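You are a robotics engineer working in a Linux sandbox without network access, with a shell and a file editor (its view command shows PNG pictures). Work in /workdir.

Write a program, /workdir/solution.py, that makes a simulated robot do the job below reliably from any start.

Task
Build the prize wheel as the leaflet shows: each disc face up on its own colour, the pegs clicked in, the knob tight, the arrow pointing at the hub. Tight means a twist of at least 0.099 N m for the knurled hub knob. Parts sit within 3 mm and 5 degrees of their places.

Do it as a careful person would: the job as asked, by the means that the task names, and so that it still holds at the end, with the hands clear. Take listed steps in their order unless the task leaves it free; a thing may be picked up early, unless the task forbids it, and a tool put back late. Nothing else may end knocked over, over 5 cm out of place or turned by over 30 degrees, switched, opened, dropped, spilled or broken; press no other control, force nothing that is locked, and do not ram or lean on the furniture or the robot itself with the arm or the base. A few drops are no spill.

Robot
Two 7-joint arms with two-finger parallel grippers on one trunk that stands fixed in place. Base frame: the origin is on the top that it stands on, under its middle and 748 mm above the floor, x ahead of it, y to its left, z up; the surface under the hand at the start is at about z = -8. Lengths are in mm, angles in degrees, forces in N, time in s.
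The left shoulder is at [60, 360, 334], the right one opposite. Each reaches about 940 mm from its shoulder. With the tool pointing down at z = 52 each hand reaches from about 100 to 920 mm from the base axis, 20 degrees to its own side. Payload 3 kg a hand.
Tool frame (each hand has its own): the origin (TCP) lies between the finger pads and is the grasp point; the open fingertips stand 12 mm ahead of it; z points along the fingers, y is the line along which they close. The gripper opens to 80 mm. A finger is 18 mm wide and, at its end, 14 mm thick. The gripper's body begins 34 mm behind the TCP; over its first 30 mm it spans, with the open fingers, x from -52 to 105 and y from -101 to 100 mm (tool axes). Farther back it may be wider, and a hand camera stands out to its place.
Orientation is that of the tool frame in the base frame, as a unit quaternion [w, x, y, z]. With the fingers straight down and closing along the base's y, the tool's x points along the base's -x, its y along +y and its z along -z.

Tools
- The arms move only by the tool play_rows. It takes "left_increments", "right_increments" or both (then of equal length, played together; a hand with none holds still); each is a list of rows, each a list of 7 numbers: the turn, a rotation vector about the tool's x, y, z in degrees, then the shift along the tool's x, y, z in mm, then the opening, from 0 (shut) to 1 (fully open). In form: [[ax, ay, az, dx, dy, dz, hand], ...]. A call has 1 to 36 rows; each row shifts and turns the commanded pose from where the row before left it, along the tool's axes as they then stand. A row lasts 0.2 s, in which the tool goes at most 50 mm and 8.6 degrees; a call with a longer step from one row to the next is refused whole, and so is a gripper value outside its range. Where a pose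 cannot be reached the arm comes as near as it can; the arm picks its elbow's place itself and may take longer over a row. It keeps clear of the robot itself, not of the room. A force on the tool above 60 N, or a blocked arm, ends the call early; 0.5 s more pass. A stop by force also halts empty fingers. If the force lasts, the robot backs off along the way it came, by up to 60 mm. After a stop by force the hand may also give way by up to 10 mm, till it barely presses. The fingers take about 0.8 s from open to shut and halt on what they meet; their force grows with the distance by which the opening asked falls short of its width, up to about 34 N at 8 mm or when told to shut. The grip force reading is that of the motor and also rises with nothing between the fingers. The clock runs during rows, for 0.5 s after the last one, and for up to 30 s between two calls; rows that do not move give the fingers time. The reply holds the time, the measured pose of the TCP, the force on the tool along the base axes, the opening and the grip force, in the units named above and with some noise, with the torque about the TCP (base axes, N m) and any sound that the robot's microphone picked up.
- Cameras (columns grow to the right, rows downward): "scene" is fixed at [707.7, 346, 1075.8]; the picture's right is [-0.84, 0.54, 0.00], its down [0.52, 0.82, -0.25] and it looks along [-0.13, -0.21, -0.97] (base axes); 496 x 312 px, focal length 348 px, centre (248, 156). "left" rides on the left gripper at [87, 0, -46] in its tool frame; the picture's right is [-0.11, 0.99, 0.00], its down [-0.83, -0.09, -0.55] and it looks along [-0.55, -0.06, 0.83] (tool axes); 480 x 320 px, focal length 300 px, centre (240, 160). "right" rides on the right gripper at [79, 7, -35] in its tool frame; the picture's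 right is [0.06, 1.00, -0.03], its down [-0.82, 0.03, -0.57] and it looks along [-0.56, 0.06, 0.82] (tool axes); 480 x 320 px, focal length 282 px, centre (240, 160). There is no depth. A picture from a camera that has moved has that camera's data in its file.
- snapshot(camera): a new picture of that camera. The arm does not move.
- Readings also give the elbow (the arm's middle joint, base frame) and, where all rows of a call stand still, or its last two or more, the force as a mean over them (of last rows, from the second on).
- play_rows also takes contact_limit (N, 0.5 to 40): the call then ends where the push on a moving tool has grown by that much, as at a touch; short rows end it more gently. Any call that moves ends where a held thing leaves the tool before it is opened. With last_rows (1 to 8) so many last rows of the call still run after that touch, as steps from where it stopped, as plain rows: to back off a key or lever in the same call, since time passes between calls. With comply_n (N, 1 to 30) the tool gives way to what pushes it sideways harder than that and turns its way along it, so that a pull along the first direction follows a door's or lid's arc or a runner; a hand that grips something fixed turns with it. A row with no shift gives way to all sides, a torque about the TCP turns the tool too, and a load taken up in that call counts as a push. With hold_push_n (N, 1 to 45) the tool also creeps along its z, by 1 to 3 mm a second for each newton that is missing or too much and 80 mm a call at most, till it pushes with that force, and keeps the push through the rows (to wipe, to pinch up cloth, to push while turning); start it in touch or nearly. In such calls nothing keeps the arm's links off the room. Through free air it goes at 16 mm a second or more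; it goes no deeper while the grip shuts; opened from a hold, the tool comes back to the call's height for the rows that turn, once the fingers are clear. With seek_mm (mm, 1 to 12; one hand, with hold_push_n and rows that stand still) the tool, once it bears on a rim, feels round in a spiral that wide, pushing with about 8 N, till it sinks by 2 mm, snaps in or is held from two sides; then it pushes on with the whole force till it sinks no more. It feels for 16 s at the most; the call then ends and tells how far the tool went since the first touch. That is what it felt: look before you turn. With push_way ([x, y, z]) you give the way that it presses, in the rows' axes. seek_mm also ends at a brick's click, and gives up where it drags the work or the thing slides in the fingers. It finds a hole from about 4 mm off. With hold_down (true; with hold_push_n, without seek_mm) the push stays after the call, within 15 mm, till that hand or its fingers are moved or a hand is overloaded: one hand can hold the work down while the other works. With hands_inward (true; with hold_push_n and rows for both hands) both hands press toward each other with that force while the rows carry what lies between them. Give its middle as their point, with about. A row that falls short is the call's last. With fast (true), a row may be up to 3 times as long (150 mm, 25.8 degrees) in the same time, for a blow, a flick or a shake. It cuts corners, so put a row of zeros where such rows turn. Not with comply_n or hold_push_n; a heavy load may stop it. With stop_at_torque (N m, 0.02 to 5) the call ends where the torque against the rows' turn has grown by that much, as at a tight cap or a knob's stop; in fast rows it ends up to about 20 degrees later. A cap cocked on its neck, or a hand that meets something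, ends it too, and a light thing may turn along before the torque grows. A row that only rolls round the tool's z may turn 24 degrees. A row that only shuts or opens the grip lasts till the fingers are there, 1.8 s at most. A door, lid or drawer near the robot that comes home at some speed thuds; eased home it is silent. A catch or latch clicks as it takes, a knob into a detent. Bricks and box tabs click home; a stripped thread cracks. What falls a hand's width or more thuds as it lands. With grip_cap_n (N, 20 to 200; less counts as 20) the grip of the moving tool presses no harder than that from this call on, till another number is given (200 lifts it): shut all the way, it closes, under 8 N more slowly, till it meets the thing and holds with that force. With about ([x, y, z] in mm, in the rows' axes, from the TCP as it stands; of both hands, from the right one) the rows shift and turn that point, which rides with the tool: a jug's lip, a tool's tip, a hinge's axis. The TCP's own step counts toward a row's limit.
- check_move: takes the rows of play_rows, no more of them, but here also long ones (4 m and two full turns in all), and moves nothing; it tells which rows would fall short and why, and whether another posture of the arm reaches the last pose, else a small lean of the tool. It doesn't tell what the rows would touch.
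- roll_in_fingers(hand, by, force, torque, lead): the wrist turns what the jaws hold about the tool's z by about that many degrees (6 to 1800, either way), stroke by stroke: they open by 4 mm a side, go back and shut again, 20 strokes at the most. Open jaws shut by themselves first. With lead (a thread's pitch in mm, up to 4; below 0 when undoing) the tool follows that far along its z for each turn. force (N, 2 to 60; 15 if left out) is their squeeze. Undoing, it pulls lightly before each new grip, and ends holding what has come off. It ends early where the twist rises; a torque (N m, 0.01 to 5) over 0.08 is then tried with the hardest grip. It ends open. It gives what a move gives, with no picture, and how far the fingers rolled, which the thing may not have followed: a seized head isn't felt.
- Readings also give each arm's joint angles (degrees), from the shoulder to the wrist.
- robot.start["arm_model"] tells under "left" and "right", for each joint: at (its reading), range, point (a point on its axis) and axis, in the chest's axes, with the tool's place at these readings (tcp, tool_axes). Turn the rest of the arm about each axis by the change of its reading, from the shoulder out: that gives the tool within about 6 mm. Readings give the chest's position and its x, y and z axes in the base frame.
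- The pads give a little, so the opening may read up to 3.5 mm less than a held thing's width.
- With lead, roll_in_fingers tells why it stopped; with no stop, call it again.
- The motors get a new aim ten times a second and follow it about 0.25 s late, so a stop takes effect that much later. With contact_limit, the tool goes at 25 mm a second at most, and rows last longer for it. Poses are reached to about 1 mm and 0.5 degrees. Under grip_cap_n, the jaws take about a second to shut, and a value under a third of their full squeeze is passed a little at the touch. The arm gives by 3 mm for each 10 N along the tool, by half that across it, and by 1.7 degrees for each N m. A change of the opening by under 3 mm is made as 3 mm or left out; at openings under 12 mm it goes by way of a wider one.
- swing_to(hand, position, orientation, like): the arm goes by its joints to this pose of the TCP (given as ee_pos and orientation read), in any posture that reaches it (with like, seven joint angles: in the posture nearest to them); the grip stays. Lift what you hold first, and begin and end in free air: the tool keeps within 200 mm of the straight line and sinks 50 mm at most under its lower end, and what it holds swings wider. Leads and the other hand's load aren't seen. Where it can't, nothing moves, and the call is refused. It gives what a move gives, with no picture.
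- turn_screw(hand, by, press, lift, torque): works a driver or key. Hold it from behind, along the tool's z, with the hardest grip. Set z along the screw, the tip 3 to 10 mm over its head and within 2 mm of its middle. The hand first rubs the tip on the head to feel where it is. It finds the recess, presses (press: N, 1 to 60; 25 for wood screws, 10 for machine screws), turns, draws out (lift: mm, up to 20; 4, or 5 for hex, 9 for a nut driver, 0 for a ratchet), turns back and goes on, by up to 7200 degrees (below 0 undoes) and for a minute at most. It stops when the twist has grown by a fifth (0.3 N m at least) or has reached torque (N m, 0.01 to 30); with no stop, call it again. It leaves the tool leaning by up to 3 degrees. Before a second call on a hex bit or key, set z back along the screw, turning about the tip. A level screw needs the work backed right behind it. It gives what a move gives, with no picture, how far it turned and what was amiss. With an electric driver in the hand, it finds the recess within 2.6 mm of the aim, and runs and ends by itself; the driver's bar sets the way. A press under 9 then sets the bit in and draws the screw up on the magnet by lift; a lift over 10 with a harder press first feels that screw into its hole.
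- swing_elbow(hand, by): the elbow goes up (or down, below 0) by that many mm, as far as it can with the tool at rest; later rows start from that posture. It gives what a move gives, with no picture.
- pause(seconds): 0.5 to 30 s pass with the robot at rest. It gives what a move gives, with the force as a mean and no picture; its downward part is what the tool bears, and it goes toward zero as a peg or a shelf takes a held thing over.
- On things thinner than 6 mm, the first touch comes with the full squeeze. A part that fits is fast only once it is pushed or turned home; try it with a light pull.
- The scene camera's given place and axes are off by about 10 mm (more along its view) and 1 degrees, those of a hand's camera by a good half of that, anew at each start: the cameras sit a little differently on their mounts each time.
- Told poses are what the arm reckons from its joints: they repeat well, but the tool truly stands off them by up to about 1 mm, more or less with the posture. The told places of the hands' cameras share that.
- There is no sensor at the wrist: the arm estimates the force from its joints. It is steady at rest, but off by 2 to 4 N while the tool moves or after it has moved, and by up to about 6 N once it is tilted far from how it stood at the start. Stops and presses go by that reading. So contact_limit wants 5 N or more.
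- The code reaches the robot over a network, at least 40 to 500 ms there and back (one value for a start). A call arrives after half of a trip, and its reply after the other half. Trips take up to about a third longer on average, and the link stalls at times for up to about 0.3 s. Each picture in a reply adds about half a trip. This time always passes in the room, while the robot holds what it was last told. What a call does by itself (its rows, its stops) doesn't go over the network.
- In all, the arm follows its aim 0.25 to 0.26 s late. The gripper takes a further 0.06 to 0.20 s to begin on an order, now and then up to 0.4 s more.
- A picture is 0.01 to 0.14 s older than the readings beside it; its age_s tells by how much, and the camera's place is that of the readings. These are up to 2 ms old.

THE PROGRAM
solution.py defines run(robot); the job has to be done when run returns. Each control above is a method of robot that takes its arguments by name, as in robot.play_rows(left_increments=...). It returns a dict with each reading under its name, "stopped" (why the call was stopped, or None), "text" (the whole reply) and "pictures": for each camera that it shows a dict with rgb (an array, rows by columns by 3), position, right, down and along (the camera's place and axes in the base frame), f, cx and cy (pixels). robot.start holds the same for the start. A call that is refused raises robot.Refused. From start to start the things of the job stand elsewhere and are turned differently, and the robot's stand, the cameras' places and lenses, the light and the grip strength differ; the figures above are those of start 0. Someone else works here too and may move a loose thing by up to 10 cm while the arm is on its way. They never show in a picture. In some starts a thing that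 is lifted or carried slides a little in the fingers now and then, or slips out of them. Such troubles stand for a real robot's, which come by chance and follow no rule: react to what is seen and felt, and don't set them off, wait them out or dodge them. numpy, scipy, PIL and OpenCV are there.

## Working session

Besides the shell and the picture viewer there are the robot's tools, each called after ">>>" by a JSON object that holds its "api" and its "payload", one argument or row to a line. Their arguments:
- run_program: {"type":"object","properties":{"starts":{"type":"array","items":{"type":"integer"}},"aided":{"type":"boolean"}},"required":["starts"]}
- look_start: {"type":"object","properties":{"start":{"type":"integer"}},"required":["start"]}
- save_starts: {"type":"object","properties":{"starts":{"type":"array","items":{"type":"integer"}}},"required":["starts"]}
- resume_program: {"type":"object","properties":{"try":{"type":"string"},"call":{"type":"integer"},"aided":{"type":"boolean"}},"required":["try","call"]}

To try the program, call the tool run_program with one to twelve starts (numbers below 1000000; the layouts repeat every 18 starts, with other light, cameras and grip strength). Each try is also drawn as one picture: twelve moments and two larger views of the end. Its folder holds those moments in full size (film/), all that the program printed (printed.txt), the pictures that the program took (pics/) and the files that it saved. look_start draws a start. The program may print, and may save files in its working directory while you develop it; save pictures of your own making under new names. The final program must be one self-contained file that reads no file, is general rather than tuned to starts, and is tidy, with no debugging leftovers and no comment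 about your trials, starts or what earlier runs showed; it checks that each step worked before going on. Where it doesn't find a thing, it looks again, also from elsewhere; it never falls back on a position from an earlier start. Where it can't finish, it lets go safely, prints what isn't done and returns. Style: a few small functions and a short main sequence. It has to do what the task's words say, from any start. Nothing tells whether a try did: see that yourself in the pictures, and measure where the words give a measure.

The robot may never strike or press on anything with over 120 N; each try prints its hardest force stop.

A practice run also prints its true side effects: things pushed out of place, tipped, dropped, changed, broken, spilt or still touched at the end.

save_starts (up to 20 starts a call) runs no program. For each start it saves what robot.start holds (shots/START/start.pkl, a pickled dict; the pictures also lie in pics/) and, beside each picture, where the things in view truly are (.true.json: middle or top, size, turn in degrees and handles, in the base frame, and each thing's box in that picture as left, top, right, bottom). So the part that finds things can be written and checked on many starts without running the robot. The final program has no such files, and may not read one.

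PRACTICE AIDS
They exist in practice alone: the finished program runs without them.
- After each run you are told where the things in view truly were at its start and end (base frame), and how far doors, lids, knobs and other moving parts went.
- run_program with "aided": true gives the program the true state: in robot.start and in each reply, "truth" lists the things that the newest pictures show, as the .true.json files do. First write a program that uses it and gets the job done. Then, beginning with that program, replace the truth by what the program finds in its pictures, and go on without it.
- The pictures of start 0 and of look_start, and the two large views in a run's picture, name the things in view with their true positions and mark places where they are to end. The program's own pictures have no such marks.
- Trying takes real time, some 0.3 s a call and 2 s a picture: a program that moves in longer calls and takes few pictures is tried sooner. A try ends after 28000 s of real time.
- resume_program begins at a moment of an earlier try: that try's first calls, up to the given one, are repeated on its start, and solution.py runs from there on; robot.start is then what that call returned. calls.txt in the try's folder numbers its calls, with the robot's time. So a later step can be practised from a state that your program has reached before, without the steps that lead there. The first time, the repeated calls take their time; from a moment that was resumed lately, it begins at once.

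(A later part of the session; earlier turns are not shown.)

```bash
cd /workdir && cat src/h_steps.py
```

```text
# ---------------------------------------------------------------- getting to know the bench

def best(found, part):
    expect(found and found[0][0] > part.sure, f"the {part.name} is not to be seen")
    return found[0][1]


def circle_wheel(bench, hand, target):
    ways = (300, 35, -70), (165, 25, -10), (215, 10, 60), (205, 42, 140)
    return [bench.look(hand, target, distance, slant, yaw - 40 * (hand is bench.left)) for distance, slant, yaw in ways]


def measure_wheel(bench):
    """The wheel tells the kit's size, the table's height and how the right camera sits."""
    hand = bench.right
    view = bench.look(hand, (500, -240, 0), 400, 0)
    places = [place for xy in itertools.product((430, 530), (-300, -200))
              for place in along_sight(view, np.r_[xy, 5.], range(-48, 49, 16))]
    wheel = best(hunt(resting(WHEEL, 1, places), [view], 70, 5, (9, 9, 9, 0, 0, 3)), WHEEL)
    views = [view] + circle_wheel(bench, hand, (*wheel.place[:2], 25))
    wheel = calibrate(wheel, views, 20, 5)
    bench.size, bench.table = wheel.size, wheel.place[2] - 20.2 * wheel.size
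    bench.loose.append(wheel)
    views += bench.scan(FRONT_RIGHT, (BEARING, KNOB, POST))
    guesses = [Thing(BOARD, shift(wheel.place[:2], bench.table) @ turn(Z * yaw) @ shift(45 * bench.size * X), bench.size)
               for yaw in range(-25, 26)]
    bench.find_board("right board", views, guesses, 4)


def find_stand(bench, hand):
    """Find the stand, its spindle and its socket for the post."""
    view = bench.look(hand, (500, 60, bench.table), 400, 0)
    stand = best(hunt(resting(STAND, bench.size, [(480, 60, bench.table)]), [view], 180, 5, (5, 5, 0, 0, 0, 3)), STAND)
    corners = [fit(stand.fitting(MORTISE, pose @ shift(CORNER, 0) @ turn(225 * Z)), [view], (1, 1, 0)) for pose in spun(90)]
    index = np.argmax([certainty(corner, [view]) for corner in corners])
    stand.pose = stand.pose @ spun(90)[index]
    bench.fixed.update(stand=stand, spindle=stand.fitting(SPINDLE, np.eye(4)), mortise=corners[index])


def stand_from_afar(bench):
    """Where the fixed camera sees the stand's middle, if it does."""
    picture = bench.robot.snapshot(camera="scene")["pictures"]["scene"]
    view = View(picture, camera_pose(picture), Lens(), [])
    found = hunt(bench.fixed["stand"].twisted(range(-45, 45, 3)), [view], 160, 5, (5, 5, 0, 0, 0, 3))
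    return found[0][1].place[:2] if found and found[0][0] > .6 * STAND.sure else np.full(2, np.nan)


def view_fixture(bench, hand, name):
    """Look closely at the spindle or the post's socket; gives it and the views."""
    for _ in range(2):
        if name in bench.fixed:
            views = bench.look_round(hand, bench.fixed[name].at([0, 0, 35]), 200)
            for _, guess in search([bench.fixed[name]], views, 30, 1.5)[:1]:
                seen = fit(guess, views, FLAT if guess.part is MORTISE else FLAT[:2])
                if support(seen, views) > seen.part.sure:
                    return seen, views
        find_stand(bench, hand)
    raise Mishap(f"the {name} is not to be seen")


def survey_left(bench):
    """Learn how the left camera sits, and find what lies on its side."""
    wheel = bench.fixed["wheel"]
    views = circle_wheel(bench, bench.left, wheel.at([0, 0, 10]))
    bench.fixed["wheel"] = wheel = calibrate(wheel, views, 0, 0)
    bench.hues = field_hues(wheel, views)
    views = bench.scan(BACK_LEFT, (DISC, ARROW)) + bench.scan(FRONT_LEFT[::-1], (DISC, ARROW, PEG))
    board = Thing(BOARD, shift(540, 350, bench.table), bench.size)
    board.load = tuple(board.fitting(HOLDER, shift(x, y, 12)) for x in (65, 115) for y in (-90, -40, 10))
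    bench.find_board("left board", views, board.twisted(range(-24, 25, 2)), 120)


def view_wheel(bench, hand):
    """Find the mounted wheel anew, as it turns freely; gives the views."""
    wheel = bench.fixed["wheel"]
    views = [bench.look(hand, wheel.at([0, 0, 5]), 260, 24, yaw) for yaw in (-60, 60)]
    for reach in 6, 110:
        for _, guess in search(wheel.twisted(range(-30, 30, 3)), views, reach, 3)[:1]:
            seen = fit(guess, views, FLAT)
            if support(seen, views) > WHEEL.sure:
                bench.move_stand(seen.place[:2])
                yaws = range(-40, 41, 2)
                scores = [support(stand, views, blur=2) for stand in bench.fixed["stand"].twisted(yaws)]
                bench.move_stand(seen.place[:2], yaws[np.argmax(scores)])
                bench.fixed["wheel"] = seen
                return views
    raise Mishap("the wheel is not to be seen on its stand")


def take_stock(bench, hand):
    """Note how the wheel is turned and what sits on it; gives the views."""
    views = view_wheel(bench, hand)
    wheel = bench.fixed["wheel"]
    hues = field_hues(wheel, views)
    wheel.pose = wheel.pose @ spun(60)[np.argmin([np.nansum(abs(wrapped(np.roll(hues, -k) - bench.hues))) for k in range(6)])]
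    bench.filled[DISC] = [k for k in bench.filled[DISC] if hand.held or emblem(wheel.fitting(DISC, SEATS[DISC][k]), views) > EMBLEM]
    bench.filled[PEG] = [k for k in bench.filled[PEG] if not mouth_shade(wheel.fitting(PEG, SEATS[PEG][k]), views) < DARK]
    wheel.load = wheel.fitting(KNOB, KNOB_SEAT), *(wheel.fitting(part, SEATS[part][k]) for part in SEATS for k in bench.filled[part])
    return views


# ---------------------------------------------------------------- the leaflet's steps

def bearing_is_on(bench):
    if not bench.things():
        measure_wheel(bench)
    spindle, views = view_fixture(bench, bench.right, "spindle")
    bench.move_stand(spindle.place[:2])
    bench.scene_error = stand_from_afar(bench) - spindle.place[:2]
    return sits(spindle.fitting(BEARING, shift(0, 0, 1.2)), views)


def mount_bearing(bench):
    """The bearing slides the last bit by itself, as the spindle would meet the palm."""
    hand = take(bench, BEARING)
    tip = hover(bench, hand, bench.fixed["spindle"], [shift(0, 0, 57) @ pose for pose in spun(15)], 25)
    seat(hand, raised(tip, -40), 40, 12)


def wheel_is_on(bench):
    if "wheel" in bench.fixed:
        view_wheel(bench, bench.right)
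        survey_left(bench)
    return "wheel" in bench.fixed


def mount_wheel(bench):
    """The wheel blocks the hand's camera, so the fixed one has to tell whether the stand was moved meanwhile."""
    hand, spindle = take(bench, WHEEL), bench.fixed["spindle"]
    goal = hover(bench, hand, spindle, [shift(0, 0, 21.3) @ pose for pose in spun(15)], 65)
    seen = stand_from_afar(bench) - bench.scene_error
    if np.linalg.norm(seen - spindle.place[:2]) > 5:
        bench.move_stand(seen)
        raise Mishap("the stand is no longer where it was")
    wheel = hand.held.after(goal)
    seat(hand, goal, 45 * bench.size, 15)
    bench.fixed["wheel"] = wheel


def knob_is_tight(bench):
    views = view_wheel(bench, bench.right)
    wheel = bench.fixed["wheel"]
    knobs = [wheel.fitting(KNOB, raised(KNOB_SEAT, height)) for height in (0, 4, 8)]
    wheel.load = knobs[:1] if support(best_fit(knobs, views, (1, 1, 1)), views) > .7 * KNOB.sure else []
    return bench.tight and wheel.load


def screw_knob(bench):
    """A knob that already sits on the spindle is turned on from there; one that doesn't catch the thread is taken off again."""
    hand, wheel = bench.right, bench.fixed["wheel"]
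    if wheel.load and not holder(bench):
        grips, hand.opening = [wheel.frame(raised(KNOB_SEAT @ grip, 6)) for grip in KNOB.grips], 45
        grip = grips[bench.choose(hand, grips)]
        bench.travel(hand, raised(grip, 30))
        lower(hand, raised(grip, 6), 6)
    else:
        hand = take(bench, KNOB)
        lower(hand, hover(bench, hand, wheel, [KNOB_SEAT @ pose for pose in spun(15)], 25), 10)
    hand.held, stop = None, None
    for _ in range(3):
        stop = stop or hand.call("roll_in_fingers", hand=hand.side, by=1800, lead=1.25, torque=.16)["stopped"]
    bench.tight = "twist" in (stop or "")
    if not stop:
        hand.call("roll_in_fingers", hand=hand.side, by=-720, lead=-1.25)
        if hand.width < KNOB.width * bench.size + 3:
            hand.grip(Thing(KNOB, hand.pose @ inverse(KNOB.grips[0]), bench.size))
            raise Slip("the knob does not catch the thread")
    let_go(hand)
    expect(bench.tight, "the knob does not get tight")


def discs_are_in(bench):
    take_stock(bench, bench.left)
    return not bench.empty(DISC)


def field_for(bench, disc, empty):
    """The field of the disc's colour; the other discs help to tell near colours apart."""
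    others = sorted((thing for thing in bench.loose if thing.part is DISC), key=lambda thing: -thing.score)
    misfit = np.array([wrapped(thing.hue - bench.hues[empty]) ** 2 for thing in [disc, *others][:len(empty)]])
    misfit[1:] = np.fmin(misfit[1:], 200)
    return empty[linear_sum_assignment(misfit)[1][0]]


def place_disc(bench):
    """A disc that stops high is taken again a quarter turn round, which centres it over its ring."""
    empty = bench.empty(DISC)
    hand = take(bench, DISC, len(empty))
    field = field_for(bench, hand.held, empty)
    for play in 1, 1.5, 2:
        goal = hover(bench, hand, bench.fixed["wheel"], [SEATS[DISC][field] @ pose for pose in spun(15)], 25)
        disc, height = hand.held.after(goal), lower(hand, goal, 4)
        let_go(hand)
        if height < play:
            return bench.filled[DISC].append(field)
        grips = [disc.frame(grip) for grip in from_above(17.5) if abs(disc.frame(grip)[:3, 1] @ goal[:3, 1]) < .55]
        grasp(hand, disc, grips[bench.choose(hand, grips)], 18)
    raise Mishap("the disc does not sink into its ring")


def press_head(bench, peg):
    """Click in with the shut fingers a peg that only went part of the way."""
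    hand, poses = bench.busy, [peg.frame(pose) for pose in from_above(17 + FINGERTIP, 180)]
    hand.opening = 0
    goal = poses[bench.choose(hand, poses)]
    bench.travel(hand, raised(goal, 25))
    lower(hand, goal, 2)
    hand.click()
    hand.move(raised(hand.pose, 30))


def pegs_are_in(bench):
    """A peg that stands in a socket without having clicked is pressed home; one that leans there is taken out again."""
    views = take_stock(bench, bench.busy)
    for socket in bench.empty(PEG):
        peg = bench.fixed["wheel"].fitting(PEG, SEATS[PEG][socket])
        if mouth_shade(peg, views) > LIGHT and not holder(bench):
            closer = bench.look_round(bench.busy, peg.place)
            peg = bench.level_or_leaning(fit(peg.after(shift(4 * Z)), closer, (1, 1, 3)), closer)
            if certainty(peg, closer) < PEG.sure or not has_its_colour(peg, closer):
                continue
            if peg.tilt > 12 and not bench.troubles:
                pick(bench, peg, closer)
            else:
                press_head(bench, peg)
                bench.filled[PEG].append(socket)
                return pegs_are_in(bench)
    return not bench.empty(PEG)


def place_peg(bench):
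    hand, wheel = take(bench, PEG), bench.fixed["wheel"]
    socket = min(bench.empty(PEG), key=lambda k: wheel.frame(SEATS[PEG][k])[1, 3])
    for offset in (0, 0), (1.7, 0), (-1.7, 0), (0, 1.4), (0, -1.4), (3, 0), (-3, 0):
        goal = hover(bench, hand, wheel, [SEATS[PEG][socket] @ pose for pose in spun(180)], 24) @ shift(offset, 0)
        touch = lower(hand, goal, 10)
        if hand.click():
            bench.filled[PEG].append(socket)
        if socket in bench.filled[PEG] or hand.short_of(goal) < touch - 3.2:
            return let_go(hand, 40)
        lift(hand)
    raise Mishap("the peg does not go into its socket")


def post_stands(bench):
    view_wheel(bench, bench.right)
    mortise, views = view_fixture(bench, bench.right, "mortise")
    bench.fixed["mortise"] = mortise
    mortise.pose = shift(mortise.place) @ turn(Z * bearing_of(bench.fixed["wheel"].place - mortise.place))
    post = mortise.fitting(POST, POST_SEAT)
    bench.fixed.pop("post", None)
    if sits(post, views):
        bench.fixed["post"] = post
    return "post" in bench.fixed


def set_post(bench):
    hand = take(bench, POST)
    seat(hand, hover(bench, hand, bench.fixed["mortise"], [POST_SEAT @ pose for pose in spun(90)], 45), 12, 5)
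    bench.fixed["post"] = bench.fixed["mortise"].fitting(POST, POST_SEAT)


def arrow_points(bench):
    """Whether the arrow sits on the post and points at the hub; one that sits amiss is taken off again."""
    post = bench.fixed["post"]
    aim = post.fitting(ARROW, ARROW_SEAT)
    views = bench.look_round(bench.left, aim.place)
    arrow = best_fit(aim.twisted(range(-10, 11, 5)), views, (2, 2, 3, 2, 2, 6))
    if holder(bench) or certainty(arrow, views) < ARROW.sure:
        bench.fixed["post"] = fit(post, views, (1, 1))
        expect(sits(post, views) or post_stands(bench), "the post no longer stands")
        return False
    if abs(bearing_of(arrow.local(bench.fixed["wheel"].place))) < 3.5 and abs(arrow.place[2] - aim.place[2]) < 2.8:
        bench.fixed["arrow"] = arrow
        return True
    pick(bench, arrow, views)
    return False


def fit_arrow(bench):
    post = bench.fixed["post"]
    hand = take(bench, ARROW, aim=post.frame(ARROW_SEAT))
    seat(hand, hover(bench, hand, post, [ARROW_SEAT], 40), 14, 5)


STEPS = [(BEARING, bearing_is_on, mount_bearing), (WHEEL, wheel_is_on, mount_wheel), (KNOB, knob_is_tight, screw_knob),
         (DISC, discs_are_in, place_disc), (PEG, pegs_are_in, place_peg), (DISC, discs_are_in, place_disc),
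         (POST, post_stands, set_post), (ARROW, arrow_points, fit_arrow), (DISC, discs_are_in, place_disc), (PEG, pegs_are_in, place_peg)]


def recover(bench, take_anew):
    """Draw back after a mishap, and remember what not to try again and where to look for the part."""
    bench.failed += bench.chosen
    with contextlib.suppress(Mishap):
        bench.busy.move(bench.busy.pose @ shift(-30 * Z))
        if take_anew and holder(bench):
            lay_down(bench, holder(bench))
    if not holder(bench):
        bench.troubles.append(bench.busy.pose[:2, 3])
        bench.doubt = bench.troubles[-1] if bench.doubt is None else bench.doubt


def carry_out(bench, part, is_done, work):
    mishaps = 0
    for _ in range(25):
        bench.chosen = []
        try:
            if is_done(bench):
                return True
            work(bench)
            bench.failed, bench.troubles, mishaps = [], [], 0
        except Mishap as mishap:
            print("Mishap:", mishap)
            mishaps += 1
            recover(bench, isinstance(mishap, Slip) or mishaps % 2 == 0 and part is not WHEEL)
            if mishaps > 7:
                break
    return False


def withdraw(bench, hand):
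    with contextlib.suppress(Mishap):
        if hand.held:
            lay_down(bench, hand)
        bench.park(hand)


def run(robot):
    bench, steps = Bench(robot), list(STEPS)
    try:
        while steps and carry_out(bench, *steps[0]):
            steps.pop(0)
    finally:
        if steps:
            print("Not done:", ", ".join(dict.fromkeys(part.name for part, _, _ in steps)))
        for hand in bench.hands:
            withdraw(bench, hand)
```

```bash
cd /workdir && cp -r src src_v7 && cat lg.sh key.sh chk.py | head -60; ls runs | tail -14
```

```text
#!/bin/bash
# lg.sh run from to [exclude]
grep -v "${4:-TRAVEL\|close_in\|PIC}" runs/$1/log.txt | awk -v a=$2 -v b=$3 '{if ($1 ~ /^[0-9]+$/) c=$1} c>=a && c<=b' | sed 's/, / /g; s/  */ /g' | cut -c1-${W:-190}
#!/bin/bash
# key.sh run marker [pattern]
sed -n "/$2/,\$p" runs/$1/log.txt | grep "${3:-INSPECT\|BEST\|PRINT\|LOWER\|HOVER\|heard\|PICK}" | sed 's/, / /g; s/  */ /g; s/\[ /[/g; s/ \]/]/g; s/guess \[[^]]*\]//' | cut -c1-${W:-150}
from on import *
import re
for run in sorted(glob.glob('runs/'+sys.argv[1])):
    run=run.split('/')[1]; seen={}; st=[]; last={}
    for f in shots(run):
        m=meta(f)
        for t in m['truth']:
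            if 'stand' in t['name']:
                c=(*t['centre'][:2],t['yaw'])
                if not st or max(abs(np.subtract(c,st[-1][1])))>1.5: st.append((f"{int(f[-7:-4])}{m['tag'][:14]}",c))
            if 'disc' in t['name'] or 'post' in t['name'] or 'arrow' in t['name'] or 'knob' in t['name'] or 'six' in t['name']: last[t['name'][:6]]=t['tilt']
        w=[t for t in m['truth'] if 'six' in t['name']]
        for t in m['truth']:
            if w and 'rim peg' in t['name']:
                d=np.subtract(t['centre'],w[0]['centre'])
                if 85<np.hypot(*d[:2])<102 and 5<d[2]<14: seen.setdefault(round((bearing_of(d)-w[0]['yaw'])/30)%12,[]).append((t['tilt'],int(d[2])))
    print(run,'pegs',[f"{v[-1][0]}/{np.mean([x[1] for x in v[-4:]]):.1f}" for k,v in sorted(seen.items())],'tilts',{k:v for k,v in last.items() if v>1})
    if len(st)>1: print('    stand',st)
    L=open(f'runs/{run}/log.txt').read()
    print('    crowd',sorted(float(x) for x in re.findall(r'BEST_GRIP.*crowd (\S+)',L))[-4:],sorted(float(x) for x in re.findall(r'HOVER.*crowd (\S+)',L))[-2:],'peg tries',len(re.findall(r'HOVER.*\] peg',L)),'head',len(re.findall('press_head.open',L)),'snaps',L.count("'snap"),'maxF',max(float(x) for x in re.findall(r'F \[\S+ \S+ (\S+)\]',L)))
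033_start57
033_start58
034_start59
034_start60
034_start61
034_start62
034_start63
034_start64
034_start65
034_start66
034_start67
034_start68
034_start69
034_start70
```

```bash
cd /workdir && cat build.py; cat smoke.sh; ls
```

```text
import glob,sys,pickle
src=''.join(open(f).read() for f in sorted(glob.glob('src/*.py')))
a=dict(x.split('=') for x in sys.argv[1:])
if 'final' not in a:
    st=pickle.load(open(a['resume'],'rb')) if 'resume' in a else None
    if st: st['plain'].pop('troubles',0)
    src+=open('dev.py').read()+f"\nnan=np.nan\nRESUME={st!r}\nSKIP=[{a.get('skip','')}]\nLIMIT={a.get('limit',2500)}\n"+(open('ex/arm.py').read() if st else '')
    if 'extra' in a: src+='\n'+open(a['extra']).read()
open('solution.py','w').write(src); compile(src,'s','exec'); print(len(src.splitlines()),'lines')
#!/bin/bash
cd /workdir; timeout 570 ./py fake.py $1 > /tmp/a.txt 2>&1 &
timeout 570 ./py fake.py $2 > /tmp/b.txt 2>&1; wait; for f in a b; do uniq -c /tmp/$f.txt | tail -n 14 | cut -c4-400; done
build.py
chk.py
crop.py
dev.py
e1.py
e10.py
e11.py
e12.py
e13.py
e14.py
e15.py
e16.py
e17.py
e18.py
e2.py
e3.py
e4.py
e5.py
e6.py
e7.py
e8.py
e9.py
ed.py
ex
fake.py
fix0l.pkl
fix0r.pkl
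k1.py
key.sh
lg.sh
m1.py
m2.py
m3.py
m4.py
meas.py
mont.py
off.py
on.py
par.sh
pics
py
raw.py
runs
sh.py
shots
smoke.sh
solution.py
src
src_v1
src_v2
src_v3
src_v4
src_v5
src_v6
src_v7
start0
t1.py
t2.py
t3.py
t30.py
t31.py
t32.py
t33.py
t34.py
t35.py
t36.py
t37.py
t38.py
t39.py
t4.py
t40.py
t41.py
t42.py
t43.py
t44.py
t45.py
t46.py
t47.py
t48.py
t49.py
t5.py
t50.py
t51.py
t52.py
t53.py
t54.py
t55.py
t56.py
t57.py
t58.py
t6.py
t7.py
t8.py
t9.py
u1.py
u2.py
v
```

```bash
cd /workdir; cat dev.py
```

```text
# ================================================================ DEV ONLY
import pickle, sys, time, base64, zlib, traceback
np.set_printoptions(suppress=True, precision=1, linewidth=200)
PARTS = {p.name: p for p in list(globals().values()) if isinstance(p, Part)}
D = dict(n=0, calls=0, t=0, log=[], truth=[], bench=None, events=[])
def pack(t): return t and (t.part.name, t.pose.tolist(), float(t.size), [pack(x) for x in t.load], float(t.hue), float(t.score))
def unpack(t): return t and Thing(PARTS[t[0]], np.array(t[1]), t[2], tuple(unpack(x) for x in t[3]), t[4], t[5])
def state(b):
    plain = {k: (v.tolist() if isinstance(v, (np.ndarray, np.generic)) else v) for k, v in vars(b).items() if k not in ('robot', 'hands', 'left', 'right', 'fixed', 'loose', 'filled', 'busy', 'chosen', 'failed', 'missed', 'troubles')}
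    return dict(plain=plain, fixed={k: pack(v) for k, v in b.fixed.items()}, loose=[pack(t) for t in b.loose], filled={p.name: v for p, v in b.filled.items()},
                busy=b.busy.side, hands=[(float(h.opening), pack(h.held), h.lens.error.tolist(), h.mount.tolist(), h.pose.tolist(), h.angles.tolist(), h.width) for h in b.hands], step=D.get('step'), call=D['calls'])
def restore(b, s):
    for k, v in s['plain'].items(): setattr(b, k.replace('twisted', 'tight'), np.array(v) if isinstance(v, list) else v)
    b.fixed = {k: unpack(v) for k, v in s['fixed'].items()}; b.loose = [unpack(t) for t in s['loose']]
    b.filled = {PARTS[k]: v for k, v in s['filled'].items()}; b.busy = getattr(b, s['busy'])
    for h, x in zip(b.hands, s['hands']): h.opening, h.held, h.lens.error, h.mount = x[0], unpack(x[1]), np.array(x[2]), np.array(x[3])
def log(*a):
    with open('log.txt', 'a') as f: print(f"{D['calls']:4d} {D['t']:6.1f}", *a, file=f)
def stack():
    return [f.name for f in traceback.extract_stack() if f.name in NAMES]
NAMES = {k for k, v in list(globals().items()) + list(vars(Bench).items()) + list(vars(Hand).items()) if callable(v)} - {'run', 'carry_out', 'call', 'play', 'snap', 'stack', 'log'}
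TRUE = {'bearing': ('bearing', 6), 'knob': ('knob', 8.5), 'post': ('pointer post', 37), 'peg': ('peg', 0), 'disc': ('disc', 7.5), 'wheel': ('six', 10), 'arrow': ('arrow', 6), 'stand': ('stand', 19.5), 'spindle': ('stand', 19.5)}
def vs(t):
    if t is None: return 'None'
    out = f'{t.part.name} {t.place} tilt {t.tilt:.0f}'
    if t.part.name in TRUE:
        n, z = TRUE[t.part.name]; c = t.at([9.5 * (n == 'arrow'), 0, z])
        T = [x for x in D['truth'] if n in x['name']]
        if T:
            x = min(T, key=lambda x: np.linalg.norm(c - x['centre'])); out += f" ERR {c - x['centre']} true tilt {x['tilt']} {x['name'][:6]}"
    return out
class Spy:
    def __init__(s, robot): s.robot, s.start, s.Refused = robot, robot.start, robot.Refused
    def __getattr__(s, name):
        def f(**k):
            D['calls'] += 1
            r = getattr(s.robot, name)(**k)
            if name == 'snapshot':
                D['truth'] = r.get('truth') or []; b = D['bench']; p = r['pictures'][k['camera']]; tag = '.'.join(stack())
                D['n'] += 1
                pickle.dump(dict(picture={k: v for k, v in p.items() if k != 'rgb'}, side=k['camera'], truth=D['truth'], state=state(b), tag=tag), open(f"v{D['n']:03d}.pkl", 'wb'))
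                cv2.imwrite(f"v{D['n']:03d}.png", p['rgb'][..., ::-1]); log('PIC', D['n'], k['camera'], tag)
                return r
            D['t'] = r.get('time', D['t']); side = k.get('hand') or ('left' if 'left_increments' in k else 'right')
            extra = {a: v for a, v in r.items() if not a.startswith(('left', 'right', 'stopped in', 'stops so', 'chest', 'text', 'time', 'truth', 'pictures')) and v}
            log('  ', side[0], '.'.join(stack()[-2:]), len(k.get(side + '_increments', '')), r[side + '_ee_pos'], 'F', r[side + '_ft_force'], 'w', r[side + '_gripper_width'], 'q', np.round(r[side + '_joint angles']).astype(int)[[2, 3, 4, 5, 6]], {a[:8]: str(v).split('hand): ')[-1][:70].replace('the force on the tool changed by as much as was asked; the commanded p', 'TOUCH') for a, v in extra.items()} or '')
            return r
        return f
def watch(owner, name, show):
    old = owner[name] if isinstance(owner, dict) else getattr(owner, name)
    def wrapper(*a, **k):
        r = old(*a, **k)
        try: log(name.upper(), show(r, *a, **k))
        except Exception as e: log(name.upper(), 'LOGFAIL', repr(e))
        return r
    owner.__setitem__(name, wrapper) if isinstance(owner, dict) else setattr(owner, name, wrapper)
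G = globals()
watch(Bench, 'inspect', lambda r, b, g, v: f'guess {g.place} {g.score:.2f} -> {vs(r)} ' + (f'c {certainty(r, v):.2f}' if r else ''))
watch(Bench, 'scan', lambda r, b, s, parts, *a: ''.join(f'\n        {t.score:.2f} hue {t.hue:.0f} {vs(t)}' for t in b.loose if t.part in parts and t.score > t.part.sure))
watch(Bench, 'travel', lambda r, b, h, g, **k: f'miss {difference(h.pose, g):.1f}')
watch(G, 'best_grip', lambda r, b, h, t, a=0: f'{r[0][:3, 3]} x {r[0][:3, 0]} open {r[1]:.0f} crowd {b.crowding(h, *r):.1f} z {r[0][:3, 2]}')
watch(G, 'pick', lambda r, b, *a: f'held {b.busy.held.place} {turn_of(b.busy.held.pose)}')
watch(G, 'hover', lambda r, b, h, *a, **k: f'goal {r[:3, 3]} x {r[:3, 0]} crowd {b.crowding(h, r, h.span):.1f} held {h.held.place} {vs(h.held.after(h.pose))}')
watch(G, 'lower', lambda r, h, g, e: f'{r:.1f} off {(h.pose - g)[:2, 3]}')
watch(G, 'measure_wheel', lambda r, b: f"size {b.size:.3f} table {b.table:.1f} {b.right.lens.error[:3, 3]} {vs(b.loose[0])}")
watch(G, 'view_fixture', lambda r, b, h, n: vs(r[0]) + str([(x['size'], x['foot_top_z']) for x in D['truth'] if 'stand' in x['name']]))
watch(G, 'view_wheel', lambda r, b, h: vs(b.fixed['wheel']) + f" yaw {bearing_of(b.fixed['wheel'].pose[:2, 0]):.1f} sup {support(b.fixed['wheel'], r):.2f}")
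watch(G, 'take_stock', lambda r, b, h: {p.name: v for p, v in b.filled.items()})
_init, _carry, _run, _print = Bench.__init__, carry_out, run, print
def print(*a, **k):
    if 'file' not in k: log('PRINT', *a)
    _print(*a, **k)
def init(b, robot):
    _init(b, robot); D['bench'] = b
    if RESUME: restore(b, RESUME)
Bench.__init__ = init
def carry_out(b, part, is_done, work):
    D['step'] = D.get('step', -1) + 1
    if RESUME and D['step'] < RESUME['step'] or D['step'] in SKIP: return True
    def done(b):
        pickle.dump(state(b), open(f"s{D['calls']:04d}.pkl", 'wb')); log('=====', is_done.__name__)
        if D['t'] > LIMIT: raise SystemError('time limit')
        return is_done(b)
    return _carry(b, part, done, work)
def run(robot):
    spy = Spy(robot)
    if RESUME:
        D['calls'] = RESUME['call'] + 1
        fake = dict(position=[0, 0, 0], right=X, down=Y, along=Z)
        spy.start = dict(robot.pause(seconds=.5), arm_model=ARM, pictures=dict(left=fake, right=fake))
    try: _run(spy)
    except SystemError: pass
    except Exception: print(traceback.format_exc()[-500:])
    print('end', D['t'], 'calls', D['calls'], 'pics', D['n'])
```

```bash
cd /workdir && grep -n "post" runs/034_start67/log.txt | grep "INSPECT\|BEST\|HOVER\|PRINT\|PICK" | sed 's/, / /g; s/  */ /g' | cut -c1-200 | head -30; tail -5 runs/034_start67/printed.txt
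```

```text
1051: 672 1264.6 INSPECT guess [ 623.7 -325.5 3.1] 0.28 -> post [ 624.9 -325.4 3.1] tilt 0 ERR [ 0.9 -0.4 0.2] true tilt 0 pointe c 0.28
1066: 682 1282.1 HOVER goal [418.2 193.2 60.3] x [ 0.5 -0.9 0. ] crowd 0.1 held [ 0.3 0.6 51.1] post [419.6 191.8 52.1] tilt 0 ERR [-1.6 2.8 15.2] true tilt 11 pointe
1076: 690 1323.8 PRINT Mishap: the post did not go home
1098: 703 1348.4 HOVER goal [415. 191.7 60.3] x [-0.9 -0.5 0. ] crowd 0.2 held [ 0.2 0.1 51.1] post [415.3 190.8 55. ] tilt 0 ERR [ 0.3 0.7 18.1] true tilt 3 pointe
1109: 712 1391.0 PRINT Mishap: the post did not go home
1129: 723 1413.0 HOVER goal [414.3 192.7 60.3] x [0.9 0.5 0. ] crowd 0.2 held [-0.6 -0. 51.1] post [413.6 192.1 55. ] tilt 0 ERR [ 0.6 1.2 16.1] true tilt 1 pointe
1139: 731 1454.8 PRINT Mishap: the post did not go home
1159: 742 1472.5 HOVER goal [410.4 186.7 60.3] x [ 0.5 -0.8 0. ] crowd 0.1 held [-0.9 0.1 51.1] post [409.7 188.5 54.9] tilt 0 ERR [ 0.7 0.5 15. ] true tilt 0 pointe
1169: 750 1514.3 PRINT Mishap: the post did not go home
1189: 761 1534.7 HOVER goal [407.4 186.5 60.3] x [-0.8 -0.5 0. ] crowd 0.2 held [-0.6 0.1 51.1] post [407.7 186.7 53.9] tilt 0 ERR [-0.3 0.6 14. ] true tilt 0 pointe
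1200: 770 1577.1 PRINT Mishap: the post did not go home
1220: 781 1599.8 HOVER goal [408.1 185.8 60.3] x [ 0.5 -0.8 0. ] crowd 0.1 held [-1.3 -0. 51.1] post [408.1 187.1 54.3] tilt 0 ERR [-0. 1. 15.4] true tilt 0 pointe
1230: 789 1641.5 PRINT Mishap: the post did not go home
1250: 800 1665.4 HOVER goal [407.1 187.3 60.3] x [0.8 0.5 0. ] crowd 0.2 held [-1.2 0. 51.1] post [407. 187.3 55.1] tilt 0 ERR [ 0.1 0.3 16.2] true tilt 0 pointe
1260: 808 1707.2 PRINT Mishap: the post did not go home
1282: 821 1729.7 HOVER goal [405.6 186.7 60.3] x [-0.5 0.8 0. ] crowd 0.1 held [-0.3 0.1 51.1] post [406. 187.7 54.5] tilt 0 ERR [-0.1 0.8 17.6] true tilt 0 pointe
1293: 830 1772.3 PRINT Mishap: the post did not go home
1295: 831 1773.5 PRINT Not done: post arrow disc peg
Mishap: the post did not go home
Mishap: the post did not go home
Mishap: the post did not go home
Not done: post, arrow, disc, peg
end 1773.5 calls 831 pics 194
```

```bash
cd /workdir && W=170 ./lg.sh 034_start67 672 704 "XXX"; echo; W=170 ./lg.sh 034_start67 828 840 "XXX"
```

```text
 672 1264.6 PIC 157 right set_post.take.find.look_round.look
 672 1264.6 INSPECT guess [ 623.7 -325.5 3.1] 0.28 -> post [ 624.9 -325.4 3.1] tilt 0 ERR [ 0.9 -0.4 0.2] true tilt 0 pointe c 0.28
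 672 1264.6 BEST_GRIP [ 624.9 -325.4 53.9] x [-1. 0. -0.] open 30 crowd 0.1 z [ 0. -0. -1.]
 673 1268.2 r travel.fly 8 [624.7 -325.3 125.8] F [-1.0 -0.1 -2.4] w 29.3 q [ 9 124 -6 35 8] 
 673 1268.2 TRAVEL miss 0.7
 674 1268.2 PIC 158 right set_post.take.pick
 675 1269.6 r close_in.move 2 [625.3 -324.9 97.4] F [-0.7 -0.3 -0.7] w 29.3 q [ 8 124 -6 32 8] 
 676 1270.7 r close_in.move 2 [624.3 -325.5 94.7] F [-1.3 0.0 -0.7] w 29.3 q [ 8 124 -7 32 8] 
 677 1271.7 r close_in.move 2 [624.3 -325.3 90.3] F [-1.0 0.2 -0.4] w 29.3 q [ 8 124 -7 31 9] 
 678 1275.4 r grasp.feel_to 15 [625.0 -326.0 54.1] F [-0.6 0.4 0.2] w 29.3 q [ 7 123 -8 27 9] 
 679 1276.4 r grip.open 1 [625.0 -326.1 54.2] F [-0.5 0.5 0.4] w 15.6 q [ 7 123 -8 27 9] 
 680 1277.7 r lift.move 3 [624.3 -326.0 78.1] F [-0.3 1.1 -2.0] w 14.2 q [ 8 124 -7 30 9] 
 680 1277.7 PICK held [ 0.1 0. 51.1] [ -0.3 180. 0.2]
 681 1282.1 r travel.fly 18 [419.8 192.4 103.2] F [-1.7 0.9 -3.3] w 14.2 q [ 35 100 -32 47 -44] 
 681 1282.1 TRAVEL miss 3.3
 682 1282.1 PIC 159 right set_post.hover
 682 1282.1 HOVER goal [418.2 193.2 60.3] x [ 0.5 -0.9 0. ] crowd 0.1 held [ 0.3 0.6 51.1] post [419.6 191.8 52.1] tilt 0 ERR [-1.6 2.8 15.2] true tilt 11 pointe
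 683 1283.5 r close_in.move 2 [418.3 194.3 86.4] F [-2.3 1.2 5.0] w 14.2 q [ 34 99 -33 47 -44] 
 684 1284.5 r close_in.move 2 [418.2 194.8 86.5] F [-5.3 -1.5 18.8] w 14.2 q [ 34 99 -33 46 -44] 
 685 1285.6 r close_in.move 2 [417.3 198.2 85.0] F [-8.9 2.3 36.1] w 14.4 q [ 34 99 -33 46 -44] 
 686 1286.9 r lower.feel_to 13 [417.1 198.9 84.8] F [-1.9 1.9 0.0] w 14.4 q [ 33 99 -33 46 -44] {'stopped': 'TOUCH'}
 686 1286.9 LOWER 24.5 off [-1.1 5.7]
 687 1288.1 r seat.feel_to 10 [417.2 199.0 84.8] F [-1.6 1.1 -0.2] w 14.4 q [ 33 99 -33 46 -44] {'stopped': 'TOUCH'}
 688 1305.3 r seat.seek 7 [417.5 198.9 84.7] F [-4.9 6.0 4.8] w 14.4 q [ 33 100 -32 45 -43] {'the righ': '[0.3 -0.5 0.1]'}
 689 1306.5 r seat.feel_to 10 [417.6 198.7 84.8] F [-0.5 0.7 -1.5] w 14.4 q [ 33 100 -32 45 -44] {'stopped': 'TOUCH'}
 690 1323.8 r seat.seek 7 [411.1 194.6 80.4] F [2.2 6.8 5.4] w 14.2 q [ 32 102 -33 42 -42] {'the righ': '[-6.3 -4.4 -4.3]'}
 690 1323.8 PRINT Mishap: the post did not go home
 691 1324.8 r recover.move 2 [409.9 191.0 106.1] F [-1.0 1.3 -1.7] w 14.2 q [ 34 103 -30 45 -43] 
 691 1324.8 ===== post_stands
 692 1326.1 r unwind.move 2 [409.3 190.8 190.6] F [0.5 2.6 -1.8] w 14.2 q [ 39 103 -25 53 -46] 
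 693 1327.8 r travel.unwind 0 [410.1 191.3 190.8] F [0.0 -0.9 -2.7] w 14.2 q [ 8 103 -5 49 -59] 
 694 1331.3 r travel.fly 14 [418.3 97.2 191.0] F [-1.4 1.1 -0.8] w 14.2 q [ 6 129 -64 31 -123] 
 694 1331.3 TRAVEL miss 0.8
 695 1331.3 PIC 160 right post_stands.view_wheel.look
 696 1336.4 r travel.fly 20 [496.4 37.3 201.8] F [1.1 0.1 -3.3] w 14.2 q [ -2 110 21 59 -3] 
 696 1336.4 TRAVEL miss 1.0
 697 1336.4 PIC 161 right post_stands.view_wheel.look
 697 1336.4 VIEW_WHEEL wheel [484.5 76. 29.6] tilt 0 ERR [0.5 1. 0.3] true tilt 0 six-co yaw 123.3 sup 0.61
 698 1341.5 r travel.fly 16 [375.5 202.3 150.1] F [0.8 0.4 -1.4] w 14.2 q [ 21 111 -49 41 -176] 
 698 1341.5 TRAVEL miss 1.4
 699 1341.5 PIC 162 right post_stands.view_fixture.look_round.look
 700 1345.8 r travel.fly 16 [420.8 151.0 151.1] F [0.1 1.8 -2.7] w 14.2 q [ 5 118 35 31 -3] 
 700 1345.8 TRAVEL miss 0.7
 701 1345.8 PIC 163 right post_stands.view_fixture.look_round.look
 701 1345.8 VIEW_FIXTURE post's socket [415. 191.4 8.8] tilt 0[([234.0 234.0 73.0] [-9.0 64.0])]
 702 1348.4 r travel.fly 7 [415.6 190.6 106.1] F [-1.3 0.3 -1.0] w 14.2 q [ -8 103 7 42 21] 
 702 1348.4 TRAVEL miss 0.9
 703 1348.4 PIC 164 right set_post.hover
 703 1348.4 HOVER goal [415. 191.7 60.3] x [-0.9 -0.5 0. ] crowd 0.2 held [ 0.2 0.1 51.1] post [415.3 190.8 55. ] tilt 0 ERR [ 0.3 0.7 18.1] true tilt 3 pointe
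 704 1349.8 r close_in.move 2 [415.3 191.2 82.5] F [-0.8 1.6 -1.9] w 14.2 q [ -8 102 7 40 21] 

 828 1754.2 r seat.feel_to 8 [406.1 187.3 77.9] F [0.1 1.4 -0.8] w 14.2 q [-23 104 22 41 101] {'stopped': 'TOUCH'}
 829 1771.4 r seat.seek 7 [406.5 187.3 76.8] F [2.6 1.8 7.5] w 14.2 q [-22 104 22 39 103] {'the righ': '[0.4 -0.1 -1.1]'}
 830 1772.3 r ease_off.move 1 [406.2 187.3 76.8] F [3.3 3.3 3.2] w 14.2 q [-22 104 22 39 103] 
 830 1772.3 PRINT Mishap: the post did not go home
 831 1773.5 r recover.move 2 [403.2 185.6 104.4] F [-0.4 1.9 -2.0] w 14.2 q [-23 105 20 42 104] 
 831 1773.5 PRINT Not done: post arrow disc peg
 831 1773.5 PRINT end 1773.5 calls 831 pics 194
```

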